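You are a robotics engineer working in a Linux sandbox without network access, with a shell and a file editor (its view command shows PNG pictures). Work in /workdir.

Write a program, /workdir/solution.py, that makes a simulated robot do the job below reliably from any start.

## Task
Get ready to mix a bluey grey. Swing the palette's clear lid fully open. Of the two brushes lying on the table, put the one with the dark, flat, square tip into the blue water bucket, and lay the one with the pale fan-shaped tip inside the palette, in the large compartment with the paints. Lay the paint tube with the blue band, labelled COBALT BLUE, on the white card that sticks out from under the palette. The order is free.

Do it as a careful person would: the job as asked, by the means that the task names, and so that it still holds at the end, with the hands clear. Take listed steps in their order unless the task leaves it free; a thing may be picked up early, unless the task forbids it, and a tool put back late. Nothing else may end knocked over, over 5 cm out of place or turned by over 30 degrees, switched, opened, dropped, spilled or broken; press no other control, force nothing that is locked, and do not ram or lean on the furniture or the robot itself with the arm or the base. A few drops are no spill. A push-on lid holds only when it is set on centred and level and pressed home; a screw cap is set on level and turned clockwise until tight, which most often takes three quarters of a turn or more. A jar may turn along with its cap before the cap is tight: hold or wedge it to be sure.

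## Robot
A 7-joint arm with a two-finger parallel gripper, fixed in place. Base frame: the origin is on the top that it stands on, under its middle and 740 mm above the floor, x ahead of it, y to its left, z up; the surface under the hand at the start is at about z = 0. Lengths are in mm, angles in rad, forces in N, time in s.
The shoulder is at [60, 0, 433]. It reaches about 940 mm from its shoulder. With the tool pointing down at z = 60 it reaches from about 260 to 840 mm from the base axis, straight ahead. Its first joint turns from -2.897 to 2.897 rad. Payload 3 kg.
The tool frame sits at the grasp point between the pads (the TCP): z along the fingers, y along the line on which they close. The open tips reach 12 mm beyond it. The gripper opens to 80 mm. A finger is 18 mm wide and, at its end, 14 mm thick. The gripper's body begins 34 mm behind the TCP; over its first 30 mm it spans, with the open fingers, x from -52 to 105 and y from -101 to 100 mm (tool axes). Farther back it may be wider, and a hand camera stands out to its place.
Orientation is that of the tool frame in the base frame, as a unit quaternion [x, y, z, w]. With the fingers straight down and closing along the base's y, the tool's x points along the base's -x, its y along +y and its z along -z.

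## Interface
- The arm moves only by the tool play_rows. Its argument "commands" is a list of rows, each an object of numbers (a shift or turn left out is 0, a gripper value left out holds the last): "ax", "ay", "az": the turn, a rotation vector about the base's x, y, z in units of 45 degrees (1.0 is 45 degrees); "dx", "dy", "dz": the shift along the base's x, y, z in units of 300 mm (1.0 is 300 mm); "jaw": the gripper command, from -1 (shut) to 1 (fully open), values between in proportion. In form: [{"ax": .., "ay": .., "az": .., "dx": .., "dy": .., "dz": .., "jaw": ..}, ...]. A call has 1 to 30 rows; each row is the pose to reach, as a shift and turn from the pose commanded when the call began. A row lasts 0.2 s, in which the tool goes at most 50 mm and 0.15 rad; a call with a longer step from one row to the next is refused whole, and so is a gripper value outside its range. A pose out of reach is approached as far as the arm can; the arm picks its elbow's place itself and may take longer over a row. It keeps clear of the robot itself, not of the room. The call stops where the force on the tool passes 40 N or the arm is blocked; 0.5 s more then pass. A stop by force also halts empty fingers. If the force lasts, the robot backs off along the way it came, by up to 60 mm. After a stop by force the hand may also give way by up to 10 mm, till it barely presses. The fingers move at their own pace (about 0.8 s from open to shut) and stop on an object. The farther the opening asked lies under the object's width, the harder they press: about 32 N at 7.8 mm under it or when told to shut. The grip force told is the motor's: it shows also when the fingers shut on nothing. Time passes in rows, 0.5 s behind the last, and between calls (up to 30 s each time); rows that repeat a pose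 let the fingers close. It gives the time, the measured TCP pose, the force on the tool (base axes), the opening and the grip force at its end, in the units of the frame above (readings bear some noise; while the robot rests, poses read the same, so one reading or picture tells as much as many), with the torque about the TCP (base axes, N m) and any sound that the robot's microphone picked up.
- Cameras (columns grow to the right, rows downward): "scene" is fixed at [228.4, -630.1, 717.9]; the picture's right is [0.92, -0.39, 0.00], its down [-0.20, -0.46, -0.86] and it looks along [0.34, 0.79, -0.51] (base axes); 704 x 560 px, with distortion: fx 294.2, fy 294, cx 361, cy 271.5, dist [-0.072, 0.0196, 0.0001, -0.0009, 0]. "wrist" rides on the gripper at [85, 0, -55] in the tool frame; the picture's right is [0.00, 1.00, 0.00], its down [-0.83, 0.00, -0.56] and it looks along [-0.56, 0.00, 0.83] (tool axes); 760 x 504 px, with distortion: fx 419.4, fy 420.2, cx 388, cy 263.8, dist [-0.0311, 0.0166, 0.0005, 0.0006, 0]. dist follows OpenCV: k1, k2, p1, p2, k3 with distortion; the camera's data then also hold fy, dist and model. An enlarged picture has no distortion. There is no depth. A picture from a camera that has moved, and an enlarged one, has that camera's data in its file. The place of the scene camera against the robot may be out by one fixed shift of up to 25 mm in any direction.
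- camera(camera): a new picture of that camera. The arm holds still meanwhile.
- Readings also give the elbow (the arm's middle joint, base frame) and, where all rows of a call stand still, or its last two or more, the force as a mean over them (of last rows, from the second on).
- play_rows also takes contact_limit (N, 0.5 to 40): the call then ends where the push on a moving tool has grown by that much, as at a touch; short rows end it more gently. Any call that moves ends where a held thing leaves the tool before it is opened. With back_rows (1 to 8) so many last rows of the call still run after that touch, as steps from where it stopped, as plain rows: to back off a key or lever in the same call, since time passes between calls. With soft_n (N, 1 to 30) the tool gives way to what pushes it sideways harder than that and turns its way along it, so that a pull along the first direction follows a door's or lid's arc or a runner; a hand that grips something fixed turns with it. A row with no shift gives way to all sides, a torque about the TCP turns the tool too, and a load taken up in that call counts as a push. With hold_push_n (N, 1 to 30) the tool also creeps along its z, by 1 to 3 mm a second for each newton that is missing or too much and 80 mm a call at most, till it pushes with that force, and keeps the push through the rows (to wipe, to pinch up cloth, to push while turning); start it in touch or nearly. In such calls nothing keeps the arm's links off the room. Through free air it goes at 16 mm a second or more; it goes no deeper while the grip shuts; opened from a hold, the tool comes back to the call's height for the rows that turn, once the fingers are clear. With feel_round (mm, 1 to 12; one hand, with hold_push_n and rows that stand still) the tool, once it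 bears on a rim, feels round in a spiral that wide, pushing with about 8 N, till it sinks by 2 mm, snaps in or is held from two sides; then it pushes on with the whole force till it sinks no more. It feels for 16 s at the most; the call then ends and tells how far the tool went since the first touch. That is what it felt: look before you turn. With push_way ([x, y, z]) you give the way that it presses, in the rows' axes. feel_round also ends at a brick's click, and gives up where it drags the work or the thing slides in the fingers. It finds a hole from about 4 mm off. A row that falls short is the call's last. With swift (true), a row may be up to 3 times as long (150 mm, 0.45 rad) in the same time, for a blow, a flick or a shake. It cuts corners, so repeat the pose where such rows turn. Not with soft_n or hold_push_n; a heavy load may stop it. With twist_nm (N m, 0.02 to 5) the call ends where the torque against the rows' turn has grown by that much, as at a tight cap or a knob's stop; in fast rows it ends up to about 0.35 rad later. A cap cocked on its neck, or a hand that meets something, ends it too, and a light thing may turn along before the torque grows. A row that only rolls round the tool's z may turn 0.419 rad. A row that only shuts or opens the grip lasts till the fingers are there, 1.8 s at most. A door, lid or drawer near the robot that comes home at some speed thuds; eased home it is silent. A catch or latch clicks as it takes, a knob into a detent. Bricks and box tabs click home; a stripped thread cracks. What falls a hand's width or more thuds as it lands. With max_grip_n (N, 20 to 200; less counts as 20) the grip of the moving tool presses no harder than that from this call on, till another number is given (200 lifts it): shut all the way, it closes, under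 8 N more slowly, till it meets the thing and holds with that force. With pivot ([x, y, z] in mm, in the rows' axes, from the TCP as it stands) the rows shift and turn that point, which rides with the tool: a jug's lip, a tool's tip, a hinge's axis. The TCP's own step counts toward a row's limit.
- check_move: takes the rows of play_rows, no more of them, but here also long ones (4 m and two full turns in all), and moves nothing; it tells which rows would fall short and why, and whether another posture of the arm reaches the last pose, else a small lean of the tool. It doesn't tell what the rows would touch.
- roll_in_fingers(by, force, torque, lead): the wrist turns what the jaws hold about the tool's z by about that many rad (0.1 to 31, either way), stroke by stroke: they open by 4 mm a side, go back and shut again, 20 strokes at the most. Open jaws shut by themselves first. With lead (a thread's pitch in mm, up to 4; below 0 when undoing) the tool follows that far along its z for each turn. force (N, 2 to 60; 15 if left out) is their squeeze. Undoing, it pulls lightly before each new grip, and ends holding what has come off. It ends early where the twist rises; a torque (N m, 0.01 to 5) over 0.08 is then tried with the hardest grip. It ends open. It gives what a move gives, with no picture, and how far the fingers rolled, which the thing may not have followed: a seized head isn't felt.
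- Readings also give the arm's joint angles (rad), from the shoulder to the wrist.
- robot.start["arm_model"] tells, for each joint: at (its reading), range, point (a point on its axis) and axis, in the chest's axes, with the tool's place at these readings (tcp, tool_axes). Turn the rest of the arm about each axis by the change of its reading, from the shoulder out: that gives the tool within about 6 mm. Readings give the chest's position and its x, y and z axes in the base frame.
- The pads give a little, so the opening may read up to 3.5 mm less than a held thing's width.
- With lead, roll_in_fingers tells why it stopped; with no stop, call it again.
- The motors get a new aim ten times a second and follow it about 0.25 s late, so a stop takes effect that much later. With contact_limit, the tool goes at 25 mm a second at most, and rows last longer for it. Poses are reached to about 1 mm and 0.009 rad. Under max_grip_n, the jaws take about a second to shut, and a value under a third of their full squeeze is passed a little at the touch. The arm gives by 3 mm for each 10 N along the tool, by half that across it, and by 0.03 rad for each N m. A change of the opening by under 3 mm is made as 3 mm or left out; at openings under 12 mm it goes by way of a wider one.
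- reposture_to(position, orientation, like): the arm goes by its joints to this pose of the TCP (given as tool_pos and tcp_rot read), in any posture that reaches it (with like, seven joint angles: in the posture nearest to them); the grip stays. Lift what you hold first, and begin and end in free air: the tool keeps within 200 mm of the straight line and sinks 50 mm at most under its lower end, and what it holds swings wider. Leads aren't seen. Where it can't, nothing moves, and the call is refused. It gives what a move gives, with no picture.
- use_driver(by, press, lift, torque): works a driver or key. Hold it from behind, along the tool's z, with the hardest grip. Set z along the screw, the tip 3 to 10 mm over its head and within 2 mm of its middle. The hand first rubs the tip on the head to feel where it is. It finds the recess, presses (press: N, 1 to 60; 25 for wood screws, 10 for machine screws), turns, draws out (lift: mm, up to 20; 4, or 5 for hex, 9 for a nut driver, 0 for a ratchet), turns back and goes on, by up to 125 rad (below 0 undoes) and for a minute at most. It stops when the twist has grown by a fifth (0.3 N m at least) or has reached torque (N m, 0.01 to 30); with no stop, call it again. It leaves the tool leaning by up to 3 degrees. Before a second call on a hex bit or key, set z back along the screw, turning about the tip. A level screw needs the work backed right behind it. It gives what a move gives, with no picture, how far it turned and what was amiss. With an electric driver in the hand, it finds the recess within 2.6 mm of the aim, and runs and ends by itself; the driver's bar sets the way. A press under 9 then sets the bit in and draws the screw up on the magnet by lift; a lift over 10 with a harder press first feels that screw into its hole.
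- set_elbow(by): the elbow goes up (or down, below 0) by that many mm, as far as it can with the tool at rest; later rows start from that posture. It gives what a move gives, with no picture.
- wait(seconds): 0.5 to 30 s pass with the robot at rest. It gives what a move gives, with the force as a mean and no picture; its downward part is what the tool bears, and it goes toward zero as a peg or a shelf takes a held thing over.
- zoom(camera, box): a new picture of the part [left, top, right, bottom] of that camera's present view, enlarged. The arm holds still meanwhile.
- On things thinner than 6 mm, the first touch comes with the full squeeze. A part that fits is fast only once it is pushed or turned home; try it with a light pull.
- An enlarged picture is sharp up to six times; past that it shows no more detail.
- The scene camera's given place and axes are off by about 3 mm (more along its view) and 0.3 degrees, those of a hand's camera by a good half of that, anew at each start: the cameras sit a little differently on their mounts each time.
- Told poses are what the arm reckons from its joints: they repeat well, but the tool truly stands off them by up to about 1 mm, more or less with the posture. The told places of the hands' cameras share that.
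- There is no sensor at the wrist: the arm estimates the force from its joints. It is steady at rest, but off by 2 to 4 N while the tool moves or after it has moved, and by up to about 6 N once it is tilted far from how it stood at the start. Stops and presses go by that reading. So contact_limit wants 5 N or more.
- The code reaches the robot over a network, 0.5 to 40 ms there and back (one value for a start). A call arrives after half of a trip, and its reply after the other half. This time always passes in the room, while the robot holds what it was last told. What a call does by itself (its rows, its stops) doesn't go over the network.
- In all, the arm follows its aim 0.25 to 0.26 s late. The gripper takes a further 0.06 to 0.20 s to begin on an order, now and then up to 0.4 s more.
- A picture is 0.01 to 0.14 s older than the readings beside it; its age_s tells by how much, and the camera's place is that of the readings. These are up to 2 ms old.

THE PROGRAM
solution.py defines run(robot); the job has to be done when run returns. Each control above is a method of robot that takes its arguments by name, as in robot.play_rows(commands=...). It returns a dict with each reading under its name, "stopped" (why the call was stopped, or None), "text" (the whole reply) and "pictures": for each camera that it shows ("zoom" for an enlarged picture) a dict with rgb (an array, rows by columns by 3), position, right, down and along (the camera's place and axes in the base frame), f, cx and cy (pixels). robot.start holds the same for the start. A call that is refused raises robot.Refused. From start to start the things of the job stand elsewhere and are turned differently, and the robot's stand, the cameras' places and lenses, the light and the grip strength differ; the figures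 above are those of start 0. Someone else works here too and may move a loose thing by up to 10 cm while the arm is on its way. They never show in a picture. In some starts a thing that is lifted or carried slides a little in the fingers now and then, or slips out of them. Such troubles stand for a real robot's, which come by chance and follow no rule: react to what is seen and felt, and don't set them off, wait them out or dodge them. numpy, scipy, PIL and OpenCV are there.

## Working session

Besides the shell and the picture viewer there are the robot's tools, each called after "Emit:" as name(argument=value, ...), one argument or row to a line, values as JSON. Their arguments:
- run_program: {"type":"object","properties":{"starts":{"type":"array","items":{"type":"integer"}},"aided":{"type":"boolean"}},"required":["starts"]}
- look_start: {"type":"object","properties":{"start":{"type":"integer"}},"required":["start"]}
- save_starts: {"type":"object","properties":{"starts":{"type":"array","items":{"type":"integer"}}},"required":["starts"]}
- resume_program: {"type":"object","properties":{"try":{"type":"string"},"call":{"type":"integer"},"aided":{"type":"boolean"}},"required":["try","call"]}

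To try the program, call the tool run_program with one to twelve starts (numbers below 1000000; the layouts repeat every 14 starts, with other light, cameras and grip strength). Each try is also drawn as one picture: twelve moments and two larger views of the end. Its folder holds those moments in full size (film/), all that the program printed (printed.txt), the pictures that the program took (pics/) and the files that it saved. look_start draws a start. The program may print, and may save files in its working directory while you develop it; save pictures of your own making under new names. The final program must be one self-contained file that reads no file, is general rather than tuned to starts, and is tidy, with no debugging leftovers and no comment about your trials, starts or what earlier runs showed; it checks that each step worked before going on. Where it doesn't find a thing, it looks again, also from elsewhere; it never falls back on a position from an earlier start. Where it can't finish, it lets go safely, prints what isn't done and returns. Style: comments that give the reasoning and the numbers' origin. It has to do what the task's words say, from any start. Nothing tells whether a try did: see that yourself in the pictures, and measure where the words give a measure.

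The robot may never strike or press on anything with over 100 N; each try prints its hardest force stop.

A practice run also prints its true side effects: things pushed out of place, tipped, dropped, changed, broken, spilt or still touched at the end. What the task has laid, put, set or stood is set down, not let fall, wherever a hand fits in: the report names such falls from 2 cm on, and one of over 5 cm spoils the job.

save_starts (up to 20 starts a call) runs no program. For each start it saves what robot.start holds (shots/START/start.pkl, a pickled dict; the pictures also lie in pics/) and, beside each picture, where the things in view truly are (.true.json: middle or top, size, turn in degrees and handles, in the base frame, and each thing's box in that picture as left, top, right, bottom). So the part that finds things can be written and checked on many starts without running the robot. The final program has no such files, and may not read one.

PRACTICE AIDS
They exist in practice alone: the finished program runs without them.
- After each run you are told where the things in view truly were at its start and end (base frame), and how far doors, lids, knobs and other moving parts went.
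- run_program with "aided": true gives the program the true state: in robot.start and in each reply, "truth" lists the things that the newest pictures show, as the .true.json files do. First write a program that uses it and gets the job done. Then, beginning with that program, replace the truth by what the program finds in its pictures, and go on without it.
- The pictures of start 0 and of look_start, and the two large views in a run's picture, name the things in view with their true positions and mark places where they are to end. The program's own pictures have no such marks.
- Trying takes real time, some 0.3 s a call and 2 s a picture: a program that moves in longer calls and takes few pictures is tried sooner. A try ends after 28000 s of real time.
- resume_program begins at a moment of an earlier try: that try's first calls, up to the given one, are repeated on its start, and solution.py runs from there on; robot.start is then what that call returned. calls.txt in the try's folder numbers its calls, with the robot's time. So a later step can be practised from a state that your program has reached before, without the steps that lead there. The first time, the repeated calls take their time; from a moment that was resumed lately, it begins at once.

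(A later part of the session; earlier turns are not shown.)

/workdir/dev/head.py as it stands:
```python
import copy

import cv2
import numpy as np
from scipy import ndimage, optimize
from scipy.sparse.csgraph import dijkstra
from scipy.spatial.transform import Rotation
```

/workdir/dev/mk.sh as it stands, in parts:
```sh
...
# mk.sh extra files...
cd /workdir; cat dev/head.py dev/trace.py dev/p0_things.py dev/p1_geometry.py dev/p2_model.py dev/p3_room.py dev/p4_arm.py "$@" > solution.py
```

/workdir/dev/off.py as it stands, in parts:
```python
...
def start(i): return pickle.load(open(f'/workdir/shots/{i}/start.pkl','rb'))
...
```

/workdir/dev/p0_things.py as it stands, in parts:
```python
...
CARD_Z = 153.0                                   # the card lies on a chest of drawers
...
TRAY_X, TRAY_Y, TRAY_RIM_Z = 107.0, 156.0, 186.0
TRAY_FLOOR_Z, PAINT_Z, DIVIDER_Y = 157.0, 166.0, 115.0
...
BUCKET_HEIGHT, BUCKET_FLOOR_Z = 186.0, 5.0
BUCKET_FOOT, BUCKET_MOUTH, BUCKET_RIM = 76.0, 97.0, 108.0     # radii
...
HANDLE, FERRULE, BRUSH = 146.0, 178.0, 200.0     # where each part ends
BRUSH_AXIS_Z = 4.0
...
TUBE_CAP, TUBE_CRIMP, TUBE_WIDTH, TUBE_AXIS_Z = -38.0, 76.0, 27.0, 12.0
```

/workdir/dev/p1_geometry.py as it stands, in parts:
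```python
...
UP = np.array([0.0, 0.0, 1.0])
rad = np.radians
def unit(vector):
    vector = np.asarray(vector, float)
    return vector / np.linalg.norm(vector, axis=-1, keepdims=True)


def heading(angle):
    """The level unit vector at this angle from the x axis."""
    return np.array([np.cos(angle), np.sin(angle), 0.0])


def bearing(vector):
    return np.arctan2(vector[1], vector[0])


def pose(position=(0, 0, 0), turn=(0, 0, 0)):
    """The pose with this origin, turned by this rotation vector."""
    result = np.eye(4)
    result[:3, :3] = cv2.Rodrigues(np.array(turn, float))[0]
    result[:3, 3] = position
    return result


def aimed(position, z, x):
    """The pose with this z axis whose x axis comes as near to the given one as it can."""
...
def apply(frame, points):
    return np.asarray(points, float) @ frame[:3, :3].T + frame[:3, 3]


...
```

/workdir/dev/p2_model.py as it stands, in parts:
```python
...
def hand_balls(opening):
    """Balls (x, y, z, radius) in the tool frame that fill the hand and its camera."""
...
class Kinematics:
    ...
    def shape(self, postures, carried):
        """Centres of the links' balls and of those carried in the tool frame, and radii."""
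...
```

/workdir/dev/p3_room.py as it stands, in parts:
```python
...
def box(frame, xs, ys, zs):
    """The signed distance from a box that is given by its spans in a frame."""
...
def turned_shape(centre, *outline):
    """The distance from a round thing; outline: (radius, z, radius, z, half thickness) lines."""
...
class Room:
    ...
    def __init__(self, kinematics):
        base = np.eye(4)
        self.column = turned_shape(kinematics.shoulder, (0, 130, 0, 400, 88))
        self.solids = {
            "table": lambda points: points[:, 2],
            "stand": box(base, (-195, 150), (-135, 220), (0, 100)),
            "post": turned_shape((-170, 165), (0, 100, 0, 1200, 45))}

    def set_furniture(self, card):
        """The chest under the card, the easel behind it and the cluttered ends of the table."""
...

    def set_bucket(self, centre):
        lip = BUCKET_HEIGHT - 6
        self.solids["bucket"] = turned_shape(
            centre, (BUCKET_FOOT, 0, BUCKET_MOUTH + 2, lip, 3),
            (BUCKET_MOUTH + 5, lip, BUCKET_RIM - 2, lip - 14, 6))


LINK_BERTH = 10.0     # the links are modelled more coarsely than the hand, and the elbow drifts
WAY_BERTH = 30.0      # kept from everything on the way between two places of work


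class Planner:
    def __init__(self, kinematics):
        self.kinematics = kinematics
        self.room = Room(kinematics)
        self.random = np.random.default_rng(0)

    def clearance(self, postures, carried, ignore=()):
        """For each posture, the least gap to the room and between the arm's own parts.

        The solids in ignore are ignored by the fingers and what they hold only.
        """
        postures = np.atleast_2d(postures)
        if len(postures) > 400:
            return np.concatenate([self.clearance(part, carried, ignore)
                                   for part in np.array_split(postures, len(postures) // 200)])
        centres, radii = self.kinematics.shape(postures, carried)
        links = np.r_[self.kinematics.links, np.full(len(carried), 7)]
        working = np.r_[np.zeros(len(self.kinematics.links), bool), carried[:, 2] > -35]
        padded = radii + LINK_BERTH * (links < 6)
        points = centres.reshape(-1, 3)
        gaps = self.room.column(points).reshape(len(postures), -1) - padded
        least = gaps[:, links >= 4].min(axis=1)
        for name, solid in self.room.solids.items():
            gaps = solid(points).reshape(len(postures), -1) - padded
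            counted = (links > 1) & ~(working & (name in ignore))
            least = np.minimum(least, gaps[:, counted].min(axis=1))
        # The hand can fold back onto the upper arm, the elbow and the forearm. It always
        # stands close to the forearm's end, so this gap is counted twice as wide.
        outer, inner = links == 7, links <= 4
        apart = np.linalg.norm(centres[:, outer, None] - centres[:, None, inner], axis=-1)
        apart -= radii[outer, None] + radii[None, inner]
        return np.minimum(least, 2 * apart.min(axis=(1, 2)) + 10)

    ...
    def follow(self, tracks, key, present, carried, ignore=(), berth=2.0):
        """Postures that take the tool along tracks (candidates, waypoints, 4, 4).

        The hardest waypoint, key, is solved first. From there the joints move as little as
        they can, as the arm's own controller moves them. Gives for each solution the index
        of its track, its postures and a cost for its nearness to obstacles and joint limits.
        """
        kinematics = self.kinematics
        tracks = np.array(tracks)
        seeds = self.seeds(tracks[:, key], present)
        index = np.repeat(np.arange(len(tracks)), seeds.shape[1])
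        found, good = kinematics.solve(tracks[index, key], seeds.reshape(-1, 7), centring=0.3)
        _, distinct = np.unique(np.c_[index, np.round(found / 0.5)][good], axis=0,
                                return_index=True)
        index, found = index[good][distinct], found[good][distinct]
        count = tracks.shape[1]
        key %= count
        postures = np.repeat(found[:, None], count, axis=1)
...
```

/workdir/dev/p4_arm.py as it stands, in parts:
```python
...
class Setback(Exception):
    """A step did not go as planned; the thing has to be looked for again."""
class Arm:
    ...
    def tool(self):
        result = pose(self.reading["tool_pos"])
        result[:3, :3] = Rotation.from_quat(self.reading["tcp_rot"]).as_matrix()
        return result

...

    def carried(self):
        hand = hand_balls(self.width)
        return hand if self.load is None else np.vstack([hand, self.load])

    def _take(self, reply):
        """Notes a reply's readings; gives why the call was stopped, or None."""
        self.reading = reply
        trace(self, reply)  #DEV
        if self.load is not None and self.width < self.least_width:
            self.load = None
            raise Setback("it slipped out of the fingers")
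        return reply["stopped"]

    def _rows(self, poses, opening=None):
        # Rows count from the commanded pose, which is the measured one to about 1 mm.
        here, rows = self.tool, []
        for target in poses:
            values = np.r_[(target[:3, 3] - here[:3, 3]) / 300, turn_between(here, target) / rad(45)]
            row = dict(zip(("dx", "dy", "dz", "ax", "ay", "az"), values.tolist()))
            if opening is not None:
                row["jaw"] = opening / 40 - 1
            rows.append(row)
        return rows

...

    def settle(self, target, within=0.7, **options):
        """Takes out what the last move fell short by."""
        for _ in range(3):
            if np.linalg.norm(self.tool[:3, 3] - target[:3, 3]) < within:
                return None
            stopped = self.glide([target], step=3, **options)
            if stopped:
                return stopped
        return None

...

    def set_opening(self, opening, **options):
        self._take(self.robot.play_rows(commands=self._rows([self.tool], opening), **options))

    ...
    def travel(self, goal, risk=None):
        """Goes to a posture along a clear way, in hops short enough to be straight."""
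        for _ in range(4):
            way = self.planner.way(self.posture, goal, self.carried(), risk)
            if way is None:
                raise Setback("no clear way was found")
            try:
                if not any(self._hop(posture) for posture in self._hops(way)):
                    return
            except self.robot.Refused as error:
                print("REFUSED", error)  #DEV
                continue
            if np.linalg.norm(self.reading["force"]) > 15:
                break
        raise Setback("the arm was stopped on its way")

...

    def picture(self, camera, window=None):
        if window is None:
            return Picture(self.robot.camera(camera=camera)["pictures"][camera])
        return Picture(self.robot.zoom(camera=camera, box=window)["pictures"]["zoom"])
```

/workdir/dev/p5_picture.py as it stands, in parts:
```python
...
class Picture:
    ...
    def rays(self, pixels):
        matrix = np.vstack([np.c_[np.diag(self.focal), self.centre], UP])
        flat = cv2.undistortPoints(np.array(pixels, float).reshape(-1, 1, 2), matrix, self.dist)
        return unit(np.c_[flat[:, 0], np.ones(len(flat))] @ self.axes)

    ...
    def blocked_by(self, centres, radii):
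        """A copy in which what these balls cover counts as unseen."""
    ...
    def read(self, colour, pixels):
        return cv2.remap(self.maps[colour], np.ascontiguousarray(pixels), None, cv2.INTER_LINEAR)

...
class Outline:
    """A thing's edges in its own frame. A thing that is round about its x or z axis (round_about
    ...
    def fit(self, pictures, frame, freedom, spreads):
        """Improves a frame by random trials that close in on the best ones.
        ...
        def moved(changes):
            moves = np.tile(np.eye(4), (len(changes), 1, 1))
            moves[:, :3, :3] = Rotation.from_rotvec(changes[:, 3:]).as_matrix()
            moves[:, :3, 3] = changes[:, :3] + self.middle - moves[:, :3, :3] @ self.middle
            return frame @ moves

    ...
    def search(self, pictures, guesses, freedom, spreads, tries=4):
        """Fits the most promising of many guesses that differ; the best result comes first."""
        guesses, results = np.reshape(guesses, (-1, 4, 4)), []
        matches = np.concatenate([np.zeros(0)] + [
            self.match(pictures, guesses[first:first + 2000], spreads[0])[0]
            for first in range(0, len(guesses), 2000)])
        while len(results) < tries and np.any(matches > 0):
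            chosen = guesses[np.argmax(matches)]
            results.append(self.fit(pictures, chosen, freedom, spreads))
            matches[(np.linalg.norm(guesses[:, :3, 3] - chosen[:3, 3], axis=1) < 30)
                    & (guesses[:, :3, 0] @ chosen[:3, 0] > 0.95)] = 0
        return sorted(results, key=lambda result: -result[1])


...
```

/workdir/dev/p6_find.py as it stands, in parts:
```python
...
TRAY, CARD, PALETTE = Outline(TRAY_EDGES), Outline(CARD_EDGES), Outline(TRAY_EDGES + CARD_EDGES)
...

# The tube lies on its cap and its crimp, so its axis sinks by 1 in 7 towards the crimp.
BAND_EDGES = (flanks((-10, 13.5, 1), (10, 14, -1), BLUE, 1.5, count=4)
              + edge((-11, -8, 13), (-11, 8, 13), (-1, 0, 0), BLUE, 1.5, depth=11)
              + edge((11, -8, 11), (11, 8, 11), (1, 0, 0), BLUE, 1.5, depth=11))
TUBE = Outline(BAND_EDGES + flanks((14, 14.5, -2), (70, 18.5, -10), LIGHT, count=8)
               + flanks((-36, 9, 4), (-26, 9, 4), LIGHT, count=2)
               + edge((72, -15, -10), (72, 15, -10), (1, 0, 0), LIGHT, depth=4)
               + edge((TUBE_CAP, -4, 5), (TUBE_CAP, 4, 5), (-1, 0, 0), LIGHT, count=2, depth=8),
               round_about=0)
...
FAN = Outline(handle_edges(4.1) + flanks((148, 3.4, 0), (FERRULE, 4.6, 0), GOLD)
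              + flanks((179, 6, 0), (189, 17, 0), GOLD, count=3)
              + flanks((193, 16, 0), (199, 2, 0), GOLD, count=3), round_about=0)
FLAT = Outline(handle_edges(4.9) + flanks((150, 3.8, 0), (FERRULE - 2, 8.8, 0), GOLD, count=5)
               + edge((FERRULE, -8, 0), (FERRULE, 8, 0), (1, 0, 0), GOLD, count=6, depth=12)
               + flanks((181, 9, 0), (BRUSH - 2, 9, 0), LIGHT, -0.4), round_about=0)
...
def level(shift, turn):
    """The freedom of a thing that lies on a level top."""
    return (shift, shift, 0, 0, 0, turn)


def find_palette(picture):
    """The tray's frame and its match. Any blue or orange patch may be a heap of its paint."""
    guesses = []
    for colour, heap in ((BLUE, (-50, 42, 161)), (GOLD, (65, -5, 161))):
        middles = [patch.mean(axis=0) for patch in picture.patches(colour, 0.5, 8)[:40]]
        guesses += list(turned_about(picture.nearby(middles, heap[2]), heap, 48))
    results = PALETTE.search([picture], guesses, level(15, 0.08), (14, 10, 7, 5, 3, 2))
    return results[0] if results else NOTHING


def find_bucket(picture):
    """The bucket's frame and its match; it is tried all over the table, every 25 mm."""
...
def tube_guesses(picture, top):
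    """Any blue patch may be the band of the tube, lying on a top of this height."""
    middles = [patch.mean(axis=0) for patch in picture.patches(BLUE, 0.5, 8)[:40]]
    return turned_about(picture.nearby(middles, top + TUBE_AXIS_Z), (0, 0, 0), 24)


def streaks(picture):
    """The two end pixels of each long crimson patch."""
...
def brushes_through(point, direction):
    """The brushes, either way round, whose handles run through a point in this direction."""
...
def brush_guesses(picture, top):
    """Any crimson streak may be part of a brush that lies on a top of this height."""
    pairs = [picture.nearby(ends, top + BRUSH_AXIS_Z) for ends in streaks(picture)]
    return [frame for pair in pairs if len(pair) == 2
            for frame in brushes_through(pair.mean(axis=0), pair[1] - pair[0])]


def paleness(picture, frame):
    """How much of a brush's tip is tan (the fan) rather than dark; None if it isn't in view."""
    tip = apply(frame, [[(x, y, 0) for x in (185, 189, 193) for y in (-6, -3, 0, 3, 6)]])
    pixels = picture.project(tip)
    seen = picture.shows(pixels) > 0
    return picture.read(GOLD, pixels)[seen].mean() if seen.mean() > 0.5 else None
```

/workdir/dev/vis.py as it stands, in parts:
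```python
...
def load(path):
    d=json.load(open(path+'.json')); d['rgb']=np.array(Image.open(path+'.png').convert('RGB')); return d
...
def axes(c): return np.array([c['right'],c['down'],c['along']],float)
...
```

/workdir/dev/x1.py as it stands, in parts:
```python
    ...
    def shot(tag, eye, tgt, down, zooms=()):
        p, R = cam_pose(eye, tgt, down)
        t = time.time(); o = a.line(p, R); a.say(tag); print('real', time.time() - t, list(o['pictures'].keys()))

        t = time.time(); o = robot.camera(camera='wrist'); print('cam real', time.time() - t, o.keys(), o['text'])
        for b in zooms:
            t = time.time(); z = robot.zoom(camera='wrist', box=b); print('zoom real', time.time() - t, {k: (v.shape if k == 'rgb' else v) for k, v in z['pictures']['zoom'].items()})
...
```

```bash
cd /workdir; python3 - <<'E'
s=open('dev/p3_room.py').read()
s=s.replace('''            "stand": box(base, (-195, 150), (-135, 220), (0, 100)),
''','''            "plate": box(base, *PLATE),
            "pedestal": turned_shape((0, 0), (115, 0, 115, 80, 10), (0, 40, 80, 40, 40)),
''')
s=s.replace('''    def set_bucket(self, centre):
        lip = BUCKET_HEIGHT - 6
        self.solids["bucket"] = turned_shape(
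            centre, (BUCKET_FOOT, 0, BUCKET_MOUTH + 2, lip, 3),
            (BUCKET_MOUTH + 5, lip, BUCKET_RIM - 2, lip - 14, 6))
''','''    def set_bucket(self, centre):
        """Its wall, its rim, and all round it the place where its wire handle may hang."""
        lip = BUCKET_HEIGHT - 6
        self.solids["bucket"] = turned_shape(
            centre, (BUCKET_FOOT - 2, 0, BUCKET_MOUTH + 2, lip, 4),
            (BUCKET_MOUTH + 5, lip, BUCKET_RIM - 2, lip - 14, 6), (116, 160, 100, 90, 6))

    def distance(self, points, names=None):
        """The least distance of each point from the named solids, or from all of them."""
        points = np.asarray(points, float)
        gaps = [solid(points.reshape(-1, 3)) for name, solid in self.solids.items()
                if names is None or name in names]
        return np.min(gaps, axis=0).reshape(points.shape[:-1])

    def standing(self):
        """The names of all solids but the table."""
        return self.solids.keys() - {"table"}

    def hides(self, eyes, points):
        """Whether something opaque stands on the line from each eye to its point."""
        lines = np.linspace(*np.broadcast_arrays(eyes, points), 80)[:-2]
        return self.distance(lines, self.solids.keys() - {"lid"}).min(axis=0) < 0
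''')
s=s.replace('''        The solids in ignore are ignored by the fingers and what they hold only.
''','''        The solids in ignore are ignored by the fingers and what they hold only. Balls with a
        negative radius mark where a held thing might swing to; they may brush the table.
''')
s=s.replace('''            counted = (links > 1) & ~(working & (name in ignore))
''','''            counted = (links > 1) & ~(working & (name in ignore) | (radii < 0) & (name == "table"))
''')
open('dev/p3_room.py','w').write(s)

s=open('dev/p0_things.py').read()
s=s.replace('''
HINGE =''','''TABLE_FRONT, TABLE_END = 540.0, 410.0            # its edges in the card's x and y
PLATE = ((-192, 150), (-134, 220), (78, 100))    # the robot's mounting plate, in the base frame

HINGE =''')
open('dev/p0_things.py','w').write(s)

s=open('dev/p4_arm.py').read()
s=s.replace('''        if self.load is not None and self.width < self.least_width:
            self.load = None
            raise Setback("it slipped out of the fingers")
        return reply["stopped"]
''','''        stopped = reply["stopped"]
        if self.load is not None and (self.width < self.least_width
                                      or "left the tool" in (stopped or "")):
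            self.load = None
            raise Setback("it slipped out of the fingers")
        return stopped
''')
s=s.replace('''        here, rows = self.tool, []
''','''        here, rows = self.tool, []
        if self.load is not None:
            opening = 0          # said anew each time, since a stop by force can slacken the grip
''')
s=s.replace('''    def carried(self):
        hand = hand_balls(self.width)
        return hand if self.load is None else np.vstack([hand, self.load])
''','''    def carried(self):
        """The hand, its load, and where that would hang if it swung down between the pads."""
        if self.load is None:
            return hand_balls(self.width)
        balls = [hand_balls(self.width), self.load]
        for swing in rad([-60, -40, -20, 20, 40, 60]):
            swung = apply(pose(turn=(0, swing, 0)), self.load[:, :3])
            lower = swung[:, 2] > self.load[:, 2] + 15
            balls.append(np.c_[swung[lower], np.full(lower.sum(), 10 - WAY_BERTH)])
        return np.vstack(balls)
''')
s=s.replace('''                print("REFUSED", error)  #DEV
''','''                log("REFUSED", error)  #DEV
''')
a=s.index("    def settle(");b=s.index("    def set_opening")
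s=s[:a]+s[b:]
s=s[:s.index("    def picture(")]+'''    def picture(self, camera):
        reply = self.robot.camera(camera=camera)
        keep(self, reply, camera)  #DEV
        return self.masked(reply["pictures"][camera])

    def masked(self, shot):
        """A picture taken in the present posture, with what the arm hides marked in it."""
        centres, radii = self.kinematics.shape(self.posture, hand_balls(self.width))
        hand = slice(len(self.kinematics.links), None)
        centres[0, hand] = apply(self.tool, hand_balls(self.width)[:, :3])   # read, not modelled
        return Picture(shot).blocked_by(centres[0], radii)

'''
open('dev/p4_arm.py','w').write(s)

s=open('dev/p6_find.py').read()
s+='''
def brush_guesses_between(first, second):
    """Brushes at any height and slope, from two pictures.

    A streak and its camera span a plane, and the two pictures' planes cut in the brush.
    """
    guesses = []
    for near in [first.rays(ends) for ends in streaks(first)[:8]]:
        for far in [second.rays(ends) for ends in streaks(second)[:8]]:
            normal = np.cross(*far)
            ranges = normal @ (second.origin - first.origin) / (near @ normal)
            ends = first.origin + ranges[:, None] * near
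            if ranges.min() > 0 and 15 < np.linalg.norm(ends[1] - ends[0]) < BRUSH:
                guesses += brushes_through(ends.mean(axis=0), ends[1] - ends[0])
    return guesses


def fit_brushes(pictures, guesses, freedom):
    """(outline, frame, match) of each brush at the guesses; its tip tells which one it is."""
    results = [(match, frame) for outline in (FAN, FLAT) for frame, match, in_view
               in outline.search(pictures, guesses, freedom, (6, 4, 3, 2, 1.5, 1.5, 1), tries=6)
               if in_view > 0.6]
    brushes, taken = [], []
    for match, frame in sorted(results, key=lambda result: -result[0]):
        # One handle may have been fitted both ways round and as both kinds.
        middle = apply(frame, (HANDLE / 2, 0, 0))
        if any(abs(frame[:3, 0] @ other[:3, 0]) > 0.95
               and np.all(np.abs(apply(np.linalg.inv(other), middle) - (HANDLE / 2, 0, 0))
                          < (HANDLE, 12, 40)) for other in taken):
            continue
        taken.append(frame)
        tips = [tip for tip in (paleness(picture, frame) for picture in pictures) if tip is not None]
        if tips:
            brushes.append((FAN if np.mean(tips) > 0.35 else FLAT, frame, match))
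    return brushes

'''
open('dev/p6_find.py','w').write(s)
s=open('dev/p5_picture.py').read()
s=s.replace('''        guesses, results = np.reshape(guesses, (-1, 4, 4)), []
''','''        guesses, results = np.reshape(guesses, (-1, 4, 4)), []
''')
open('dev/p5_picture.py','w').write(s)
E
cat > dev/trace.py <<'E'
import pickle, time  #DEV
KNOWN = {'stopped', 'text', 'time', 'tool_pos', 'tcp_rot', 'force', 'torque', 'gripper_width', 'grip_force', 'joint angles', 'elbow', 'chest position', 'chest axes', 'truth', 'pictures', 'arm_model', 'stops so far'}
LOG = open('log.txt', 'w'); SEEN = {}; TRUTH = {}; NOW = [0]; KEPT = []
def log(*a): print(NOW[0], *a, file=LOG, flush=True)
def note_truth(o):
    ts = [t for t in o.get('truth', []) if 'centre' in t]
    for t in ts:
        n = t['name']
        if n == 'paint tube':
            if 'white' not in SEEN and t['yaw'] in (143, 98, -172): SEEN['white'] = np.array(t['centre'])
            if 'white' in SEEN and np.linalg.norm(SEEN['white'] - t['centre']) < 25: continue
        TRUTH[n] = t
def trace(arm, o):
    NOW[0] = o['time']; note_truth(o)
    extra = {k: v for k, v in o.items() if k not in KNOWN and not k.startswith(('joints allow', 'mean force', 'stopped in'))}
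    if (o['stopped'] and 'as much as was asked' not in o['stopped']) or extra:
        log('!', (o['stopped'] or '')[:60], str(extra)[:100], o['tool_pos'], o['force'], o['gripper_width'])
    for n in ('flat brush', 'fan stippler brush', 'paint tube', 'palette', 'water bucket'):
        if n not in TRUTH: continue
        t = TRUTH[n]; c = np.array(t['centre'])
        if arm.load is not None and np.linalg.norm(c - o['tool_pos']) < 130 and 'pal' not in n and 'wat' not in n: SEEN[n] = c; continue
        if n in SEEN and np.linalg.norm(c - SEEN[n]) > (12 if 'brush' in n else 4):
            log('MOVE', n[:7], SEEN[n].astype(int), '->', c.astype(int), t.get('yaw'), t.get('tilt')); SEEN[n] = c
        SEEN.setdefault(n, c)
def keep(arm, reply, camera):
    note_truth(reply); shot = dict(reply['pictures'][camera]); shot.pop('rgb')
    KEPT.append(dict(time=NOW[0], camera=camera, shot=shot, truth=dict(TRUTH), reading={k: v for k, v in arm.reading.items() if k not in ('pictures', 'truth', 'text')}, held=arm.load is not None))
    pickle.dump(KEPT, open('kept.pkl', 'wb'))
def off(name, frame):
    n = {'fan brush': 'fan stippler brush', 'bucket': 'water bucket'}.get(name, name)
    if n not in TRUTH or frame is None: return ''
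    t = TRUTH[n]; mid = {'paint tube': (23, 0, -4), 'palette': (0, 0, 169), 'water bucket': (0, 0, 93)}.get(n, (100, 0, 0))
    yaw = t['yaw'] + 90 * (n == 'paint tube'); d = (np.degrees(bearing(frame[:3, 0])) - yaw + 180) % 360 - 180
    return f"err {(apply(frame, mid) - t['centre']).round().astype(int)} yaw {d:.0f} pitch {np.degrees(np.arcsin(frame[2, 0])):.0f}/{t['tilt']}"
E
cat > dev/p7_survey.py <<'E'

# --------------------------------------------------------------------------------------
# Looking for things.
# --------------------------------------------------------------------------------------

class Thing:
    """One of the three things that are to be moved."""

    def __init__(self, name, outline, body, axis_z, opening, squeeze, widths):
        self.name, self.outline = name, outline
        self.body = np.array(body, float)      # balls (x, y, z, radius) in its own frame
        self.axis_z = axis_z                   # the height of its axis when it lies
        self.opening, self.squeeze = opening, squeeze      # of the fingers that take it
        self.widths = widths                   # the least and greatest opening when it is held
        self.frame = None                      # where it was last seen or felt

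    def middle(self, frame):
        return apply(frame, self.body[:, :3].mean(axis=0))

    def balls(self, frame):
        return np.c_[apply(frame, self.body[:, :3]), self.body[:, 3]]


def brush_thing(name, outline, tip_radius):
    body = [(x, 0, 0, 3) for x in np.linspace(3, 170, 10)]
    body += [(190, y, 0, 3) for y in (3 - tip_radius, tip_radius - 3)] + [(197, 0, 0, 3)]
    return Thing(name, outline, body, BRUSH_AXIS_Z, opening=30, squeeze=200, widths=(2.5, 13))


def tube_thing():
    # A tube of paint is soft, so it gets the lightest grip that the hand has.
    body = [(x, 0, 0, 11) for x in (-28, -8, 12, 32)] + [(52, 0, -2, 9)]
    body += [(70, y, -6, 5) for y in (-14, 14)]
    return Thing("paint tube", TUBE, body, TUBE_AXIS_Z, opening=46, squeeze=20, widths=(15, 36))


# Directions from which the hand's camera may look: from above, or leaning by up to 50 degrees.
SIDES = np.array([UP] + [UP * np.cos(lean) + heading(turn) * np.sin(lean)
                         for lean in rad([20, 35, 50]) for turn in rad(np.arange(0, 360, 45))])
CLOSE, FAR = 320.0, 480.0      # camera ranges: a brush is 10 and 7 pixels thick from there


class Survey:
    """Keeps track of where everything is, and moves the hand's camera to find out."""

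    def __init__(self, arm):
        self.arm, self.planner, self.room = arm, arm.planner, arm.planner.room
        self.first = [arm.masked(arm.robot.start["pictures"][name]) for name in ("wrist", "scene")]
        camera = pose(self.first[0].origin)
        camera[:3, :3] = self.first[0].axes.T
        self.mount = np.linalg.inv(arm.tool) @ camera
        self.card = self.tray = self.bucket = None
        self.lid_angle = 0.0

    def look_at(self, point, distance=CLOSE, sides=SIDES, best_side=UP):
        """A picture of a point by the hand's camera, from the handiest of these sides."""
        arm = self.arm
        sides = sides[~self.room.hides(point + distance * sides, point)]
        # The point is put 7 degrees above the picture's middle, away from the fingers.
        to_tool = pose(turn=(rad(-7), 0, 0)) @ np.linalg.inv(self.mount)
        views = [[aimed(point + distance * side, -side, heading(spin)) @ to_tool]
                 for side in sides for spin in rad(np.arange(0, 360, 45))]
        index, postures, cost = self.planner.follow(views, 0, arm.posture, arm.carried(), berth=35)
        if len(index):
            side = sides[index // 8]
            centres, radii = arm.kinematics.shape(postures[:, 0], np.zeros((0, 4)))
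            along = np.clip(np.einsum("nbi,ni->nb", centres - point, side), 0, distance - 50)
            aside = np.linalg.norm(centres - point - along[..., None] * side[:, None], axis=2)
            cost += 3 * ((aside - radii).min(axis=1) < 30)          # the arm is in the way
            cost += 1.5 * np.arccos(np.clip(side @ best_side, -1, 1))
            cost += 0.3 * np.linalg.norm(postures[:, 0] - arm.posture, axis=1)
            arm.travel(postures[np.argmin(cost), 0])
            return arm.picture("wrist")
        raise Setback("the camera can't get there")

    def views(self, points, distance):
        """Pictures of those of the points that the camera can get to."""
        for point in points:
            try:
                yield self.look_at(np.array(point, float), distance)
            except Setback:
                continue

    # ---- The palette and the bucket ----

    def look_round(self):
        """The first pictures, then ones from all round. As long as the room is unknown, the hand
        stays high and near the robot's own axis, where nothing else can stand."""
        yield from self.first
        for turn in rad([0, -50, 50, -100, 100]):
            try:
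                self.arm.travel(np.array([turn, -0.6, 0, 1.9, 0, 1.5, -0.8]))
            except Setback:
                continue
            yield self.arm.picture("wrist")
            yield self.arm.picture("scene")

    def set_palette(self):
        self.room.set_furniture(self.card)
        self.room.set_palette(self.tray, [self.lid_angle])

    def set_bucket(self, frame):
        self.bucket = frame
        self.room.set_bucket(frame[:3, 3])

    def find_furniture(self):
        """Finds the palette and the bucket roughly, which tells where the arm may go."""
        for picture in self.look_round():
            frame, match, _ = find_palette(picture)
            if match > 0.3:       # other things reach 0.15, a palette in full view 0.4 to 0.75
                self.card = self.tray = frame
                self.set_palette()
                break
        else:
            raise Setback("the palette was not found")
        frame, match, _ = max(map(find_bucket, self.first), key=lambda result: result[1])
        if match > BUCKET_MATCH:
            self.set_bucket(frame)

    def refit_palette(self, picture):
        """Fits the tray and the card anew where a close picture shows enough of them."""
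        seen = False
        frame, match, in_view = TRAY.fit([picture], self.tray, level(6, 0.02), (7, 5, 4, 3, 2, 1.5))
        if in_view > 0.5 and match < 0.35 * in_view:       # it may have been moved
            frame, match, in_view = find_palette(picture, TRAY)
        if in_view > 0.5 and match > 0.35 * in_view:
            self.tray, seen = frame, True
        log('tray', round(match, 2), round(in_view, 2), off('palette', frame))  #DEV
        frame, match, in_view = CARD.fit([picture], self.card, level(6, 0.02), (7, 5, 4, 3, 2, 1.5))
        if in_view > 0.85 and match > 0.6:
            self.card = frame
        log('card', round(match, 2), round(in_view, 2), off('palette', frame))  #DEV
        self.set_palette()
        return seen

    def examine_palette(self):
        """Looks at the palette from the front: where it is, and how far its lid is open."""
        front = self.tray[:3, 0]
        for best_side in (front + 1.5 * UP, front + self.tray[:3, 1] + UP, UP):
            picture = self.look_at(apply(self.tray, (0, -30, 215)), 420, best_side=unit(best_side))
            if self.refit_palette(picture):
                return picture
        raise Setback("the palette can't be made out")

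    def examine_bucket(self):
        def pictures():
            if self.bucket is not None:
                yield from self.views([self.bucket[:3, 3] + 150 * UP], FAR)
            yield from self.views(self.table_points(self.card[:3, 3]), FAR)

        for picture in pictures():
            frame, match, in_view = find_bucket(picture)
            log('bucket', round(match, 2), round(in_view, 2), off('bucket', frame))  #DEV
            if match > BUCKET_MATCH and in_view > 0.8:
                return self.set_bucket(frame)
        raise Setback("the bucket was not found")

    # ---- The brushes and the tube ----

    def table_points(self, near):
        """Points all over the table, a picture's width apart, the nearest to this one first."""
        points = apply(self.card, [(x, y, 0) for x in (-180, 100, 370) for y in (-420, -100, 280)])
        points = points[self.room.distance(points, {"chest", "easel", "pedestal"}) > 0]
        return points[np.argsort(np.linalg.norm(points - near, axis=1))]

    def is_free(self, thing, frame):
        """Whether a thing can be there at all, and isn't one of the palette's own brushes."""
        middle = thing.middle(frame)
        x, y, z = apply(np.linalg.inv(self.tray), middle)
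        own = abs(x) < TRAY_X and DIVIDER_Y < y < TRAY_Y and z > CARD_Z
        return not own and self.room.distance(middle, self.room.solids.keys() - {"lid"}) > -8

    def glimpse(self, thing, picture):
        """Frames that the thing seems to have in one picture, if it lies on one of the tops."""
        results = []
        for top, solid in ((0, "table"), (CARD_Z + 8, "chest"), (PLATE[2][1], "plate")):
            guesses = (tube_guesses if thing.outline is TUBE else brush_guesses)(picture, top)
            guesses = np.reshape(guesses, (-1, 4, 4))
            middles = guesses[:, :3, 3] + guesses[:, :3, 0] * thing.body[:, 0].mean()
            guesses = guesses[self.room.distance(middles, {solid}) < 40]
            if thing.outline is TUBE:
                found = [result[:2] for result in TUBE.search(
                    [picture], guesses, level(6, 0.15), (7, 5, 3, 2, 1.5))]
            else:
                found = [(frame, match) for outline, frame, match
                         in fit_brushes([picture], guesses, (6, 3, 0, 0, 0, 0.05))
                         if outline is thing.outline]
            results += [(match, frame) for frame, match in found
                        if match > 0.35 and self.is_free(thing, frame)
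                        and not self.room.hides(picture.origin, thing.middle(frame) + 10 * UP)]
        return [frame for _, frame in sorted(results, key=lambda result: -result[0])]

    def examine(self, thing, rough):
        """The thing's frame from two close pictures of where it seems to be, or None.

        The pictures are taken from either side of its axis, so that they also tell its
        height and slope: a thing that was dropped may lie on or lean against anything.
        """
        middle, across = thing.middle(rough), unit(np.cross(UP, rough[:3, 0]))
        first = self.look_at(middle)
        apart = np.abs((SIDES - unit(first.origin - middle)) @ across) > 0.3
        pictures = [first, self.look_at(middle, sides=SIDES[apart])]
        if thing.outline is TUBE:
            guesses = [rough] + [guess for top in (0, rough[2, 3] - TUBE_AXIS_Z)
                                 for guess in tube_guesses(first, top)]
            found = [result[:2] for result in TUBE.search(
                pictures, guesses, (5, 5, 6, 0, 0.1, 0.12), (7, 5, 4, 3, 2, 1.5, 1.5))
                if BAND.match(pictures, result[0], 2)[0] > 0.6]
        else:
            guesses = [rough, *brush_guesses(first, 0), *brush_guesses_between(*pictures)]
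            found = [(frame, match) for outline, frame, match
                     in fit_brushes(pictures, guesses, (6, 3, 5, 0, 0.05, 0.04))
                     if outline is thing.outline]
        for frame, match in found:
            if match > 0.4 and self.is_free(thing, frame):
                frame = aimed(frame[:3, 3], UP - frame[:3, 0] * frame[2, 0], frame[:3, 0])
                log('found', thing.name, round(match, 2), off(thing.name, frame))  #DEV
                if np.abs(thing.balls(frame)[:, 2] - thing.body[:, 2] - thing.axis_z).max() < 9:
                    # It lies on the table, whose height is known better than it can be seen.
                    flat = aimed(thing.middle(frame) * (1, 1, 0), UP, frame[:3, 0])
                    frame = flat @ pose((-thing.body[:, 0].mean(), 0, thing.axis_z))
                self.last_close = first
                return frame
        log('not found', thing.name, [round(m, 2) for _, m in found], off(thing.name, rough))  #DEV
        return None

    def leads(self, thing):
        """Rough frames for a thing: the last one known, then what more and more pictures show."""
        if thing.frame is not None:
            yield thing.frame
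            near = thing.middle(thing.frame)
            pictures = self.views([near], FAR)
        else:
            near, pictures = self.arm.tool[:3, 3], self.first
        for picture in itertools.chain(pictures, map(self.arm.picture, ["scene"]),
                                       self.views(self.table_points(near), FAR),
                                       self.views([apply(self.card, (0, -30, CARD_Z))], FAR)):
            yield from self.glimpse(thing, picture)[:2]

    def find(self, thing):
        """Sets the thing's frame; gives whether it was found."""
        tried = []
        for rough in self.leads(thing):
            if all(np.linalg.norm(thing.middle(rough) - other) > 25 for other in tried):
                tried.append(thing.middle(rough))
                try:
                    frame = self.examine(thing, rough)
                except Setback:
                    continue
                if frame is not None:
                    thing.frame = frame
                    return True
        return False

E
python3 - <<'E'
s=open('/workdir/dev/p6_find.py').read()
s=s.replace("def find_palette(picture):","def find_palette(picture, outline=PALETTE):").replace("results = PALETTE.search(","results = outline.search(")
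s=s.replace("TUBE = Outline(BAND_EDGES +","BAND = Outline(BAND_EDGES, round_about=0)\nTUBE = Outline(BAND_EDGES +")
s=s.replace("\n# The tube lies on its cap","BUCKET_MATCH = 0.21      # half of its edges are hidden from any side, so it reaches 0.25 to 0.45\n\n# The tube lies on its cap")
open('/workdir/dev/p6_find.py','w').write(s)
s=open('/workdir/dev/p3_room.py').read()
s=s.replace("        tracks = np.array(tracks)\n","        if not len(tracks):\n            return np.zeros(0, int), np.zeros((0, 1, 7)), np.zeros(0)\n        tracks = np.array(tracks)\n")
open('/workdir/dev/p3_room.py','w').write(s)
E
sed -i 's/^import copy$/import copy\nimport itertools\nfrom collections import namedtuple/' dev/head.py
```

```text
(no output)
```

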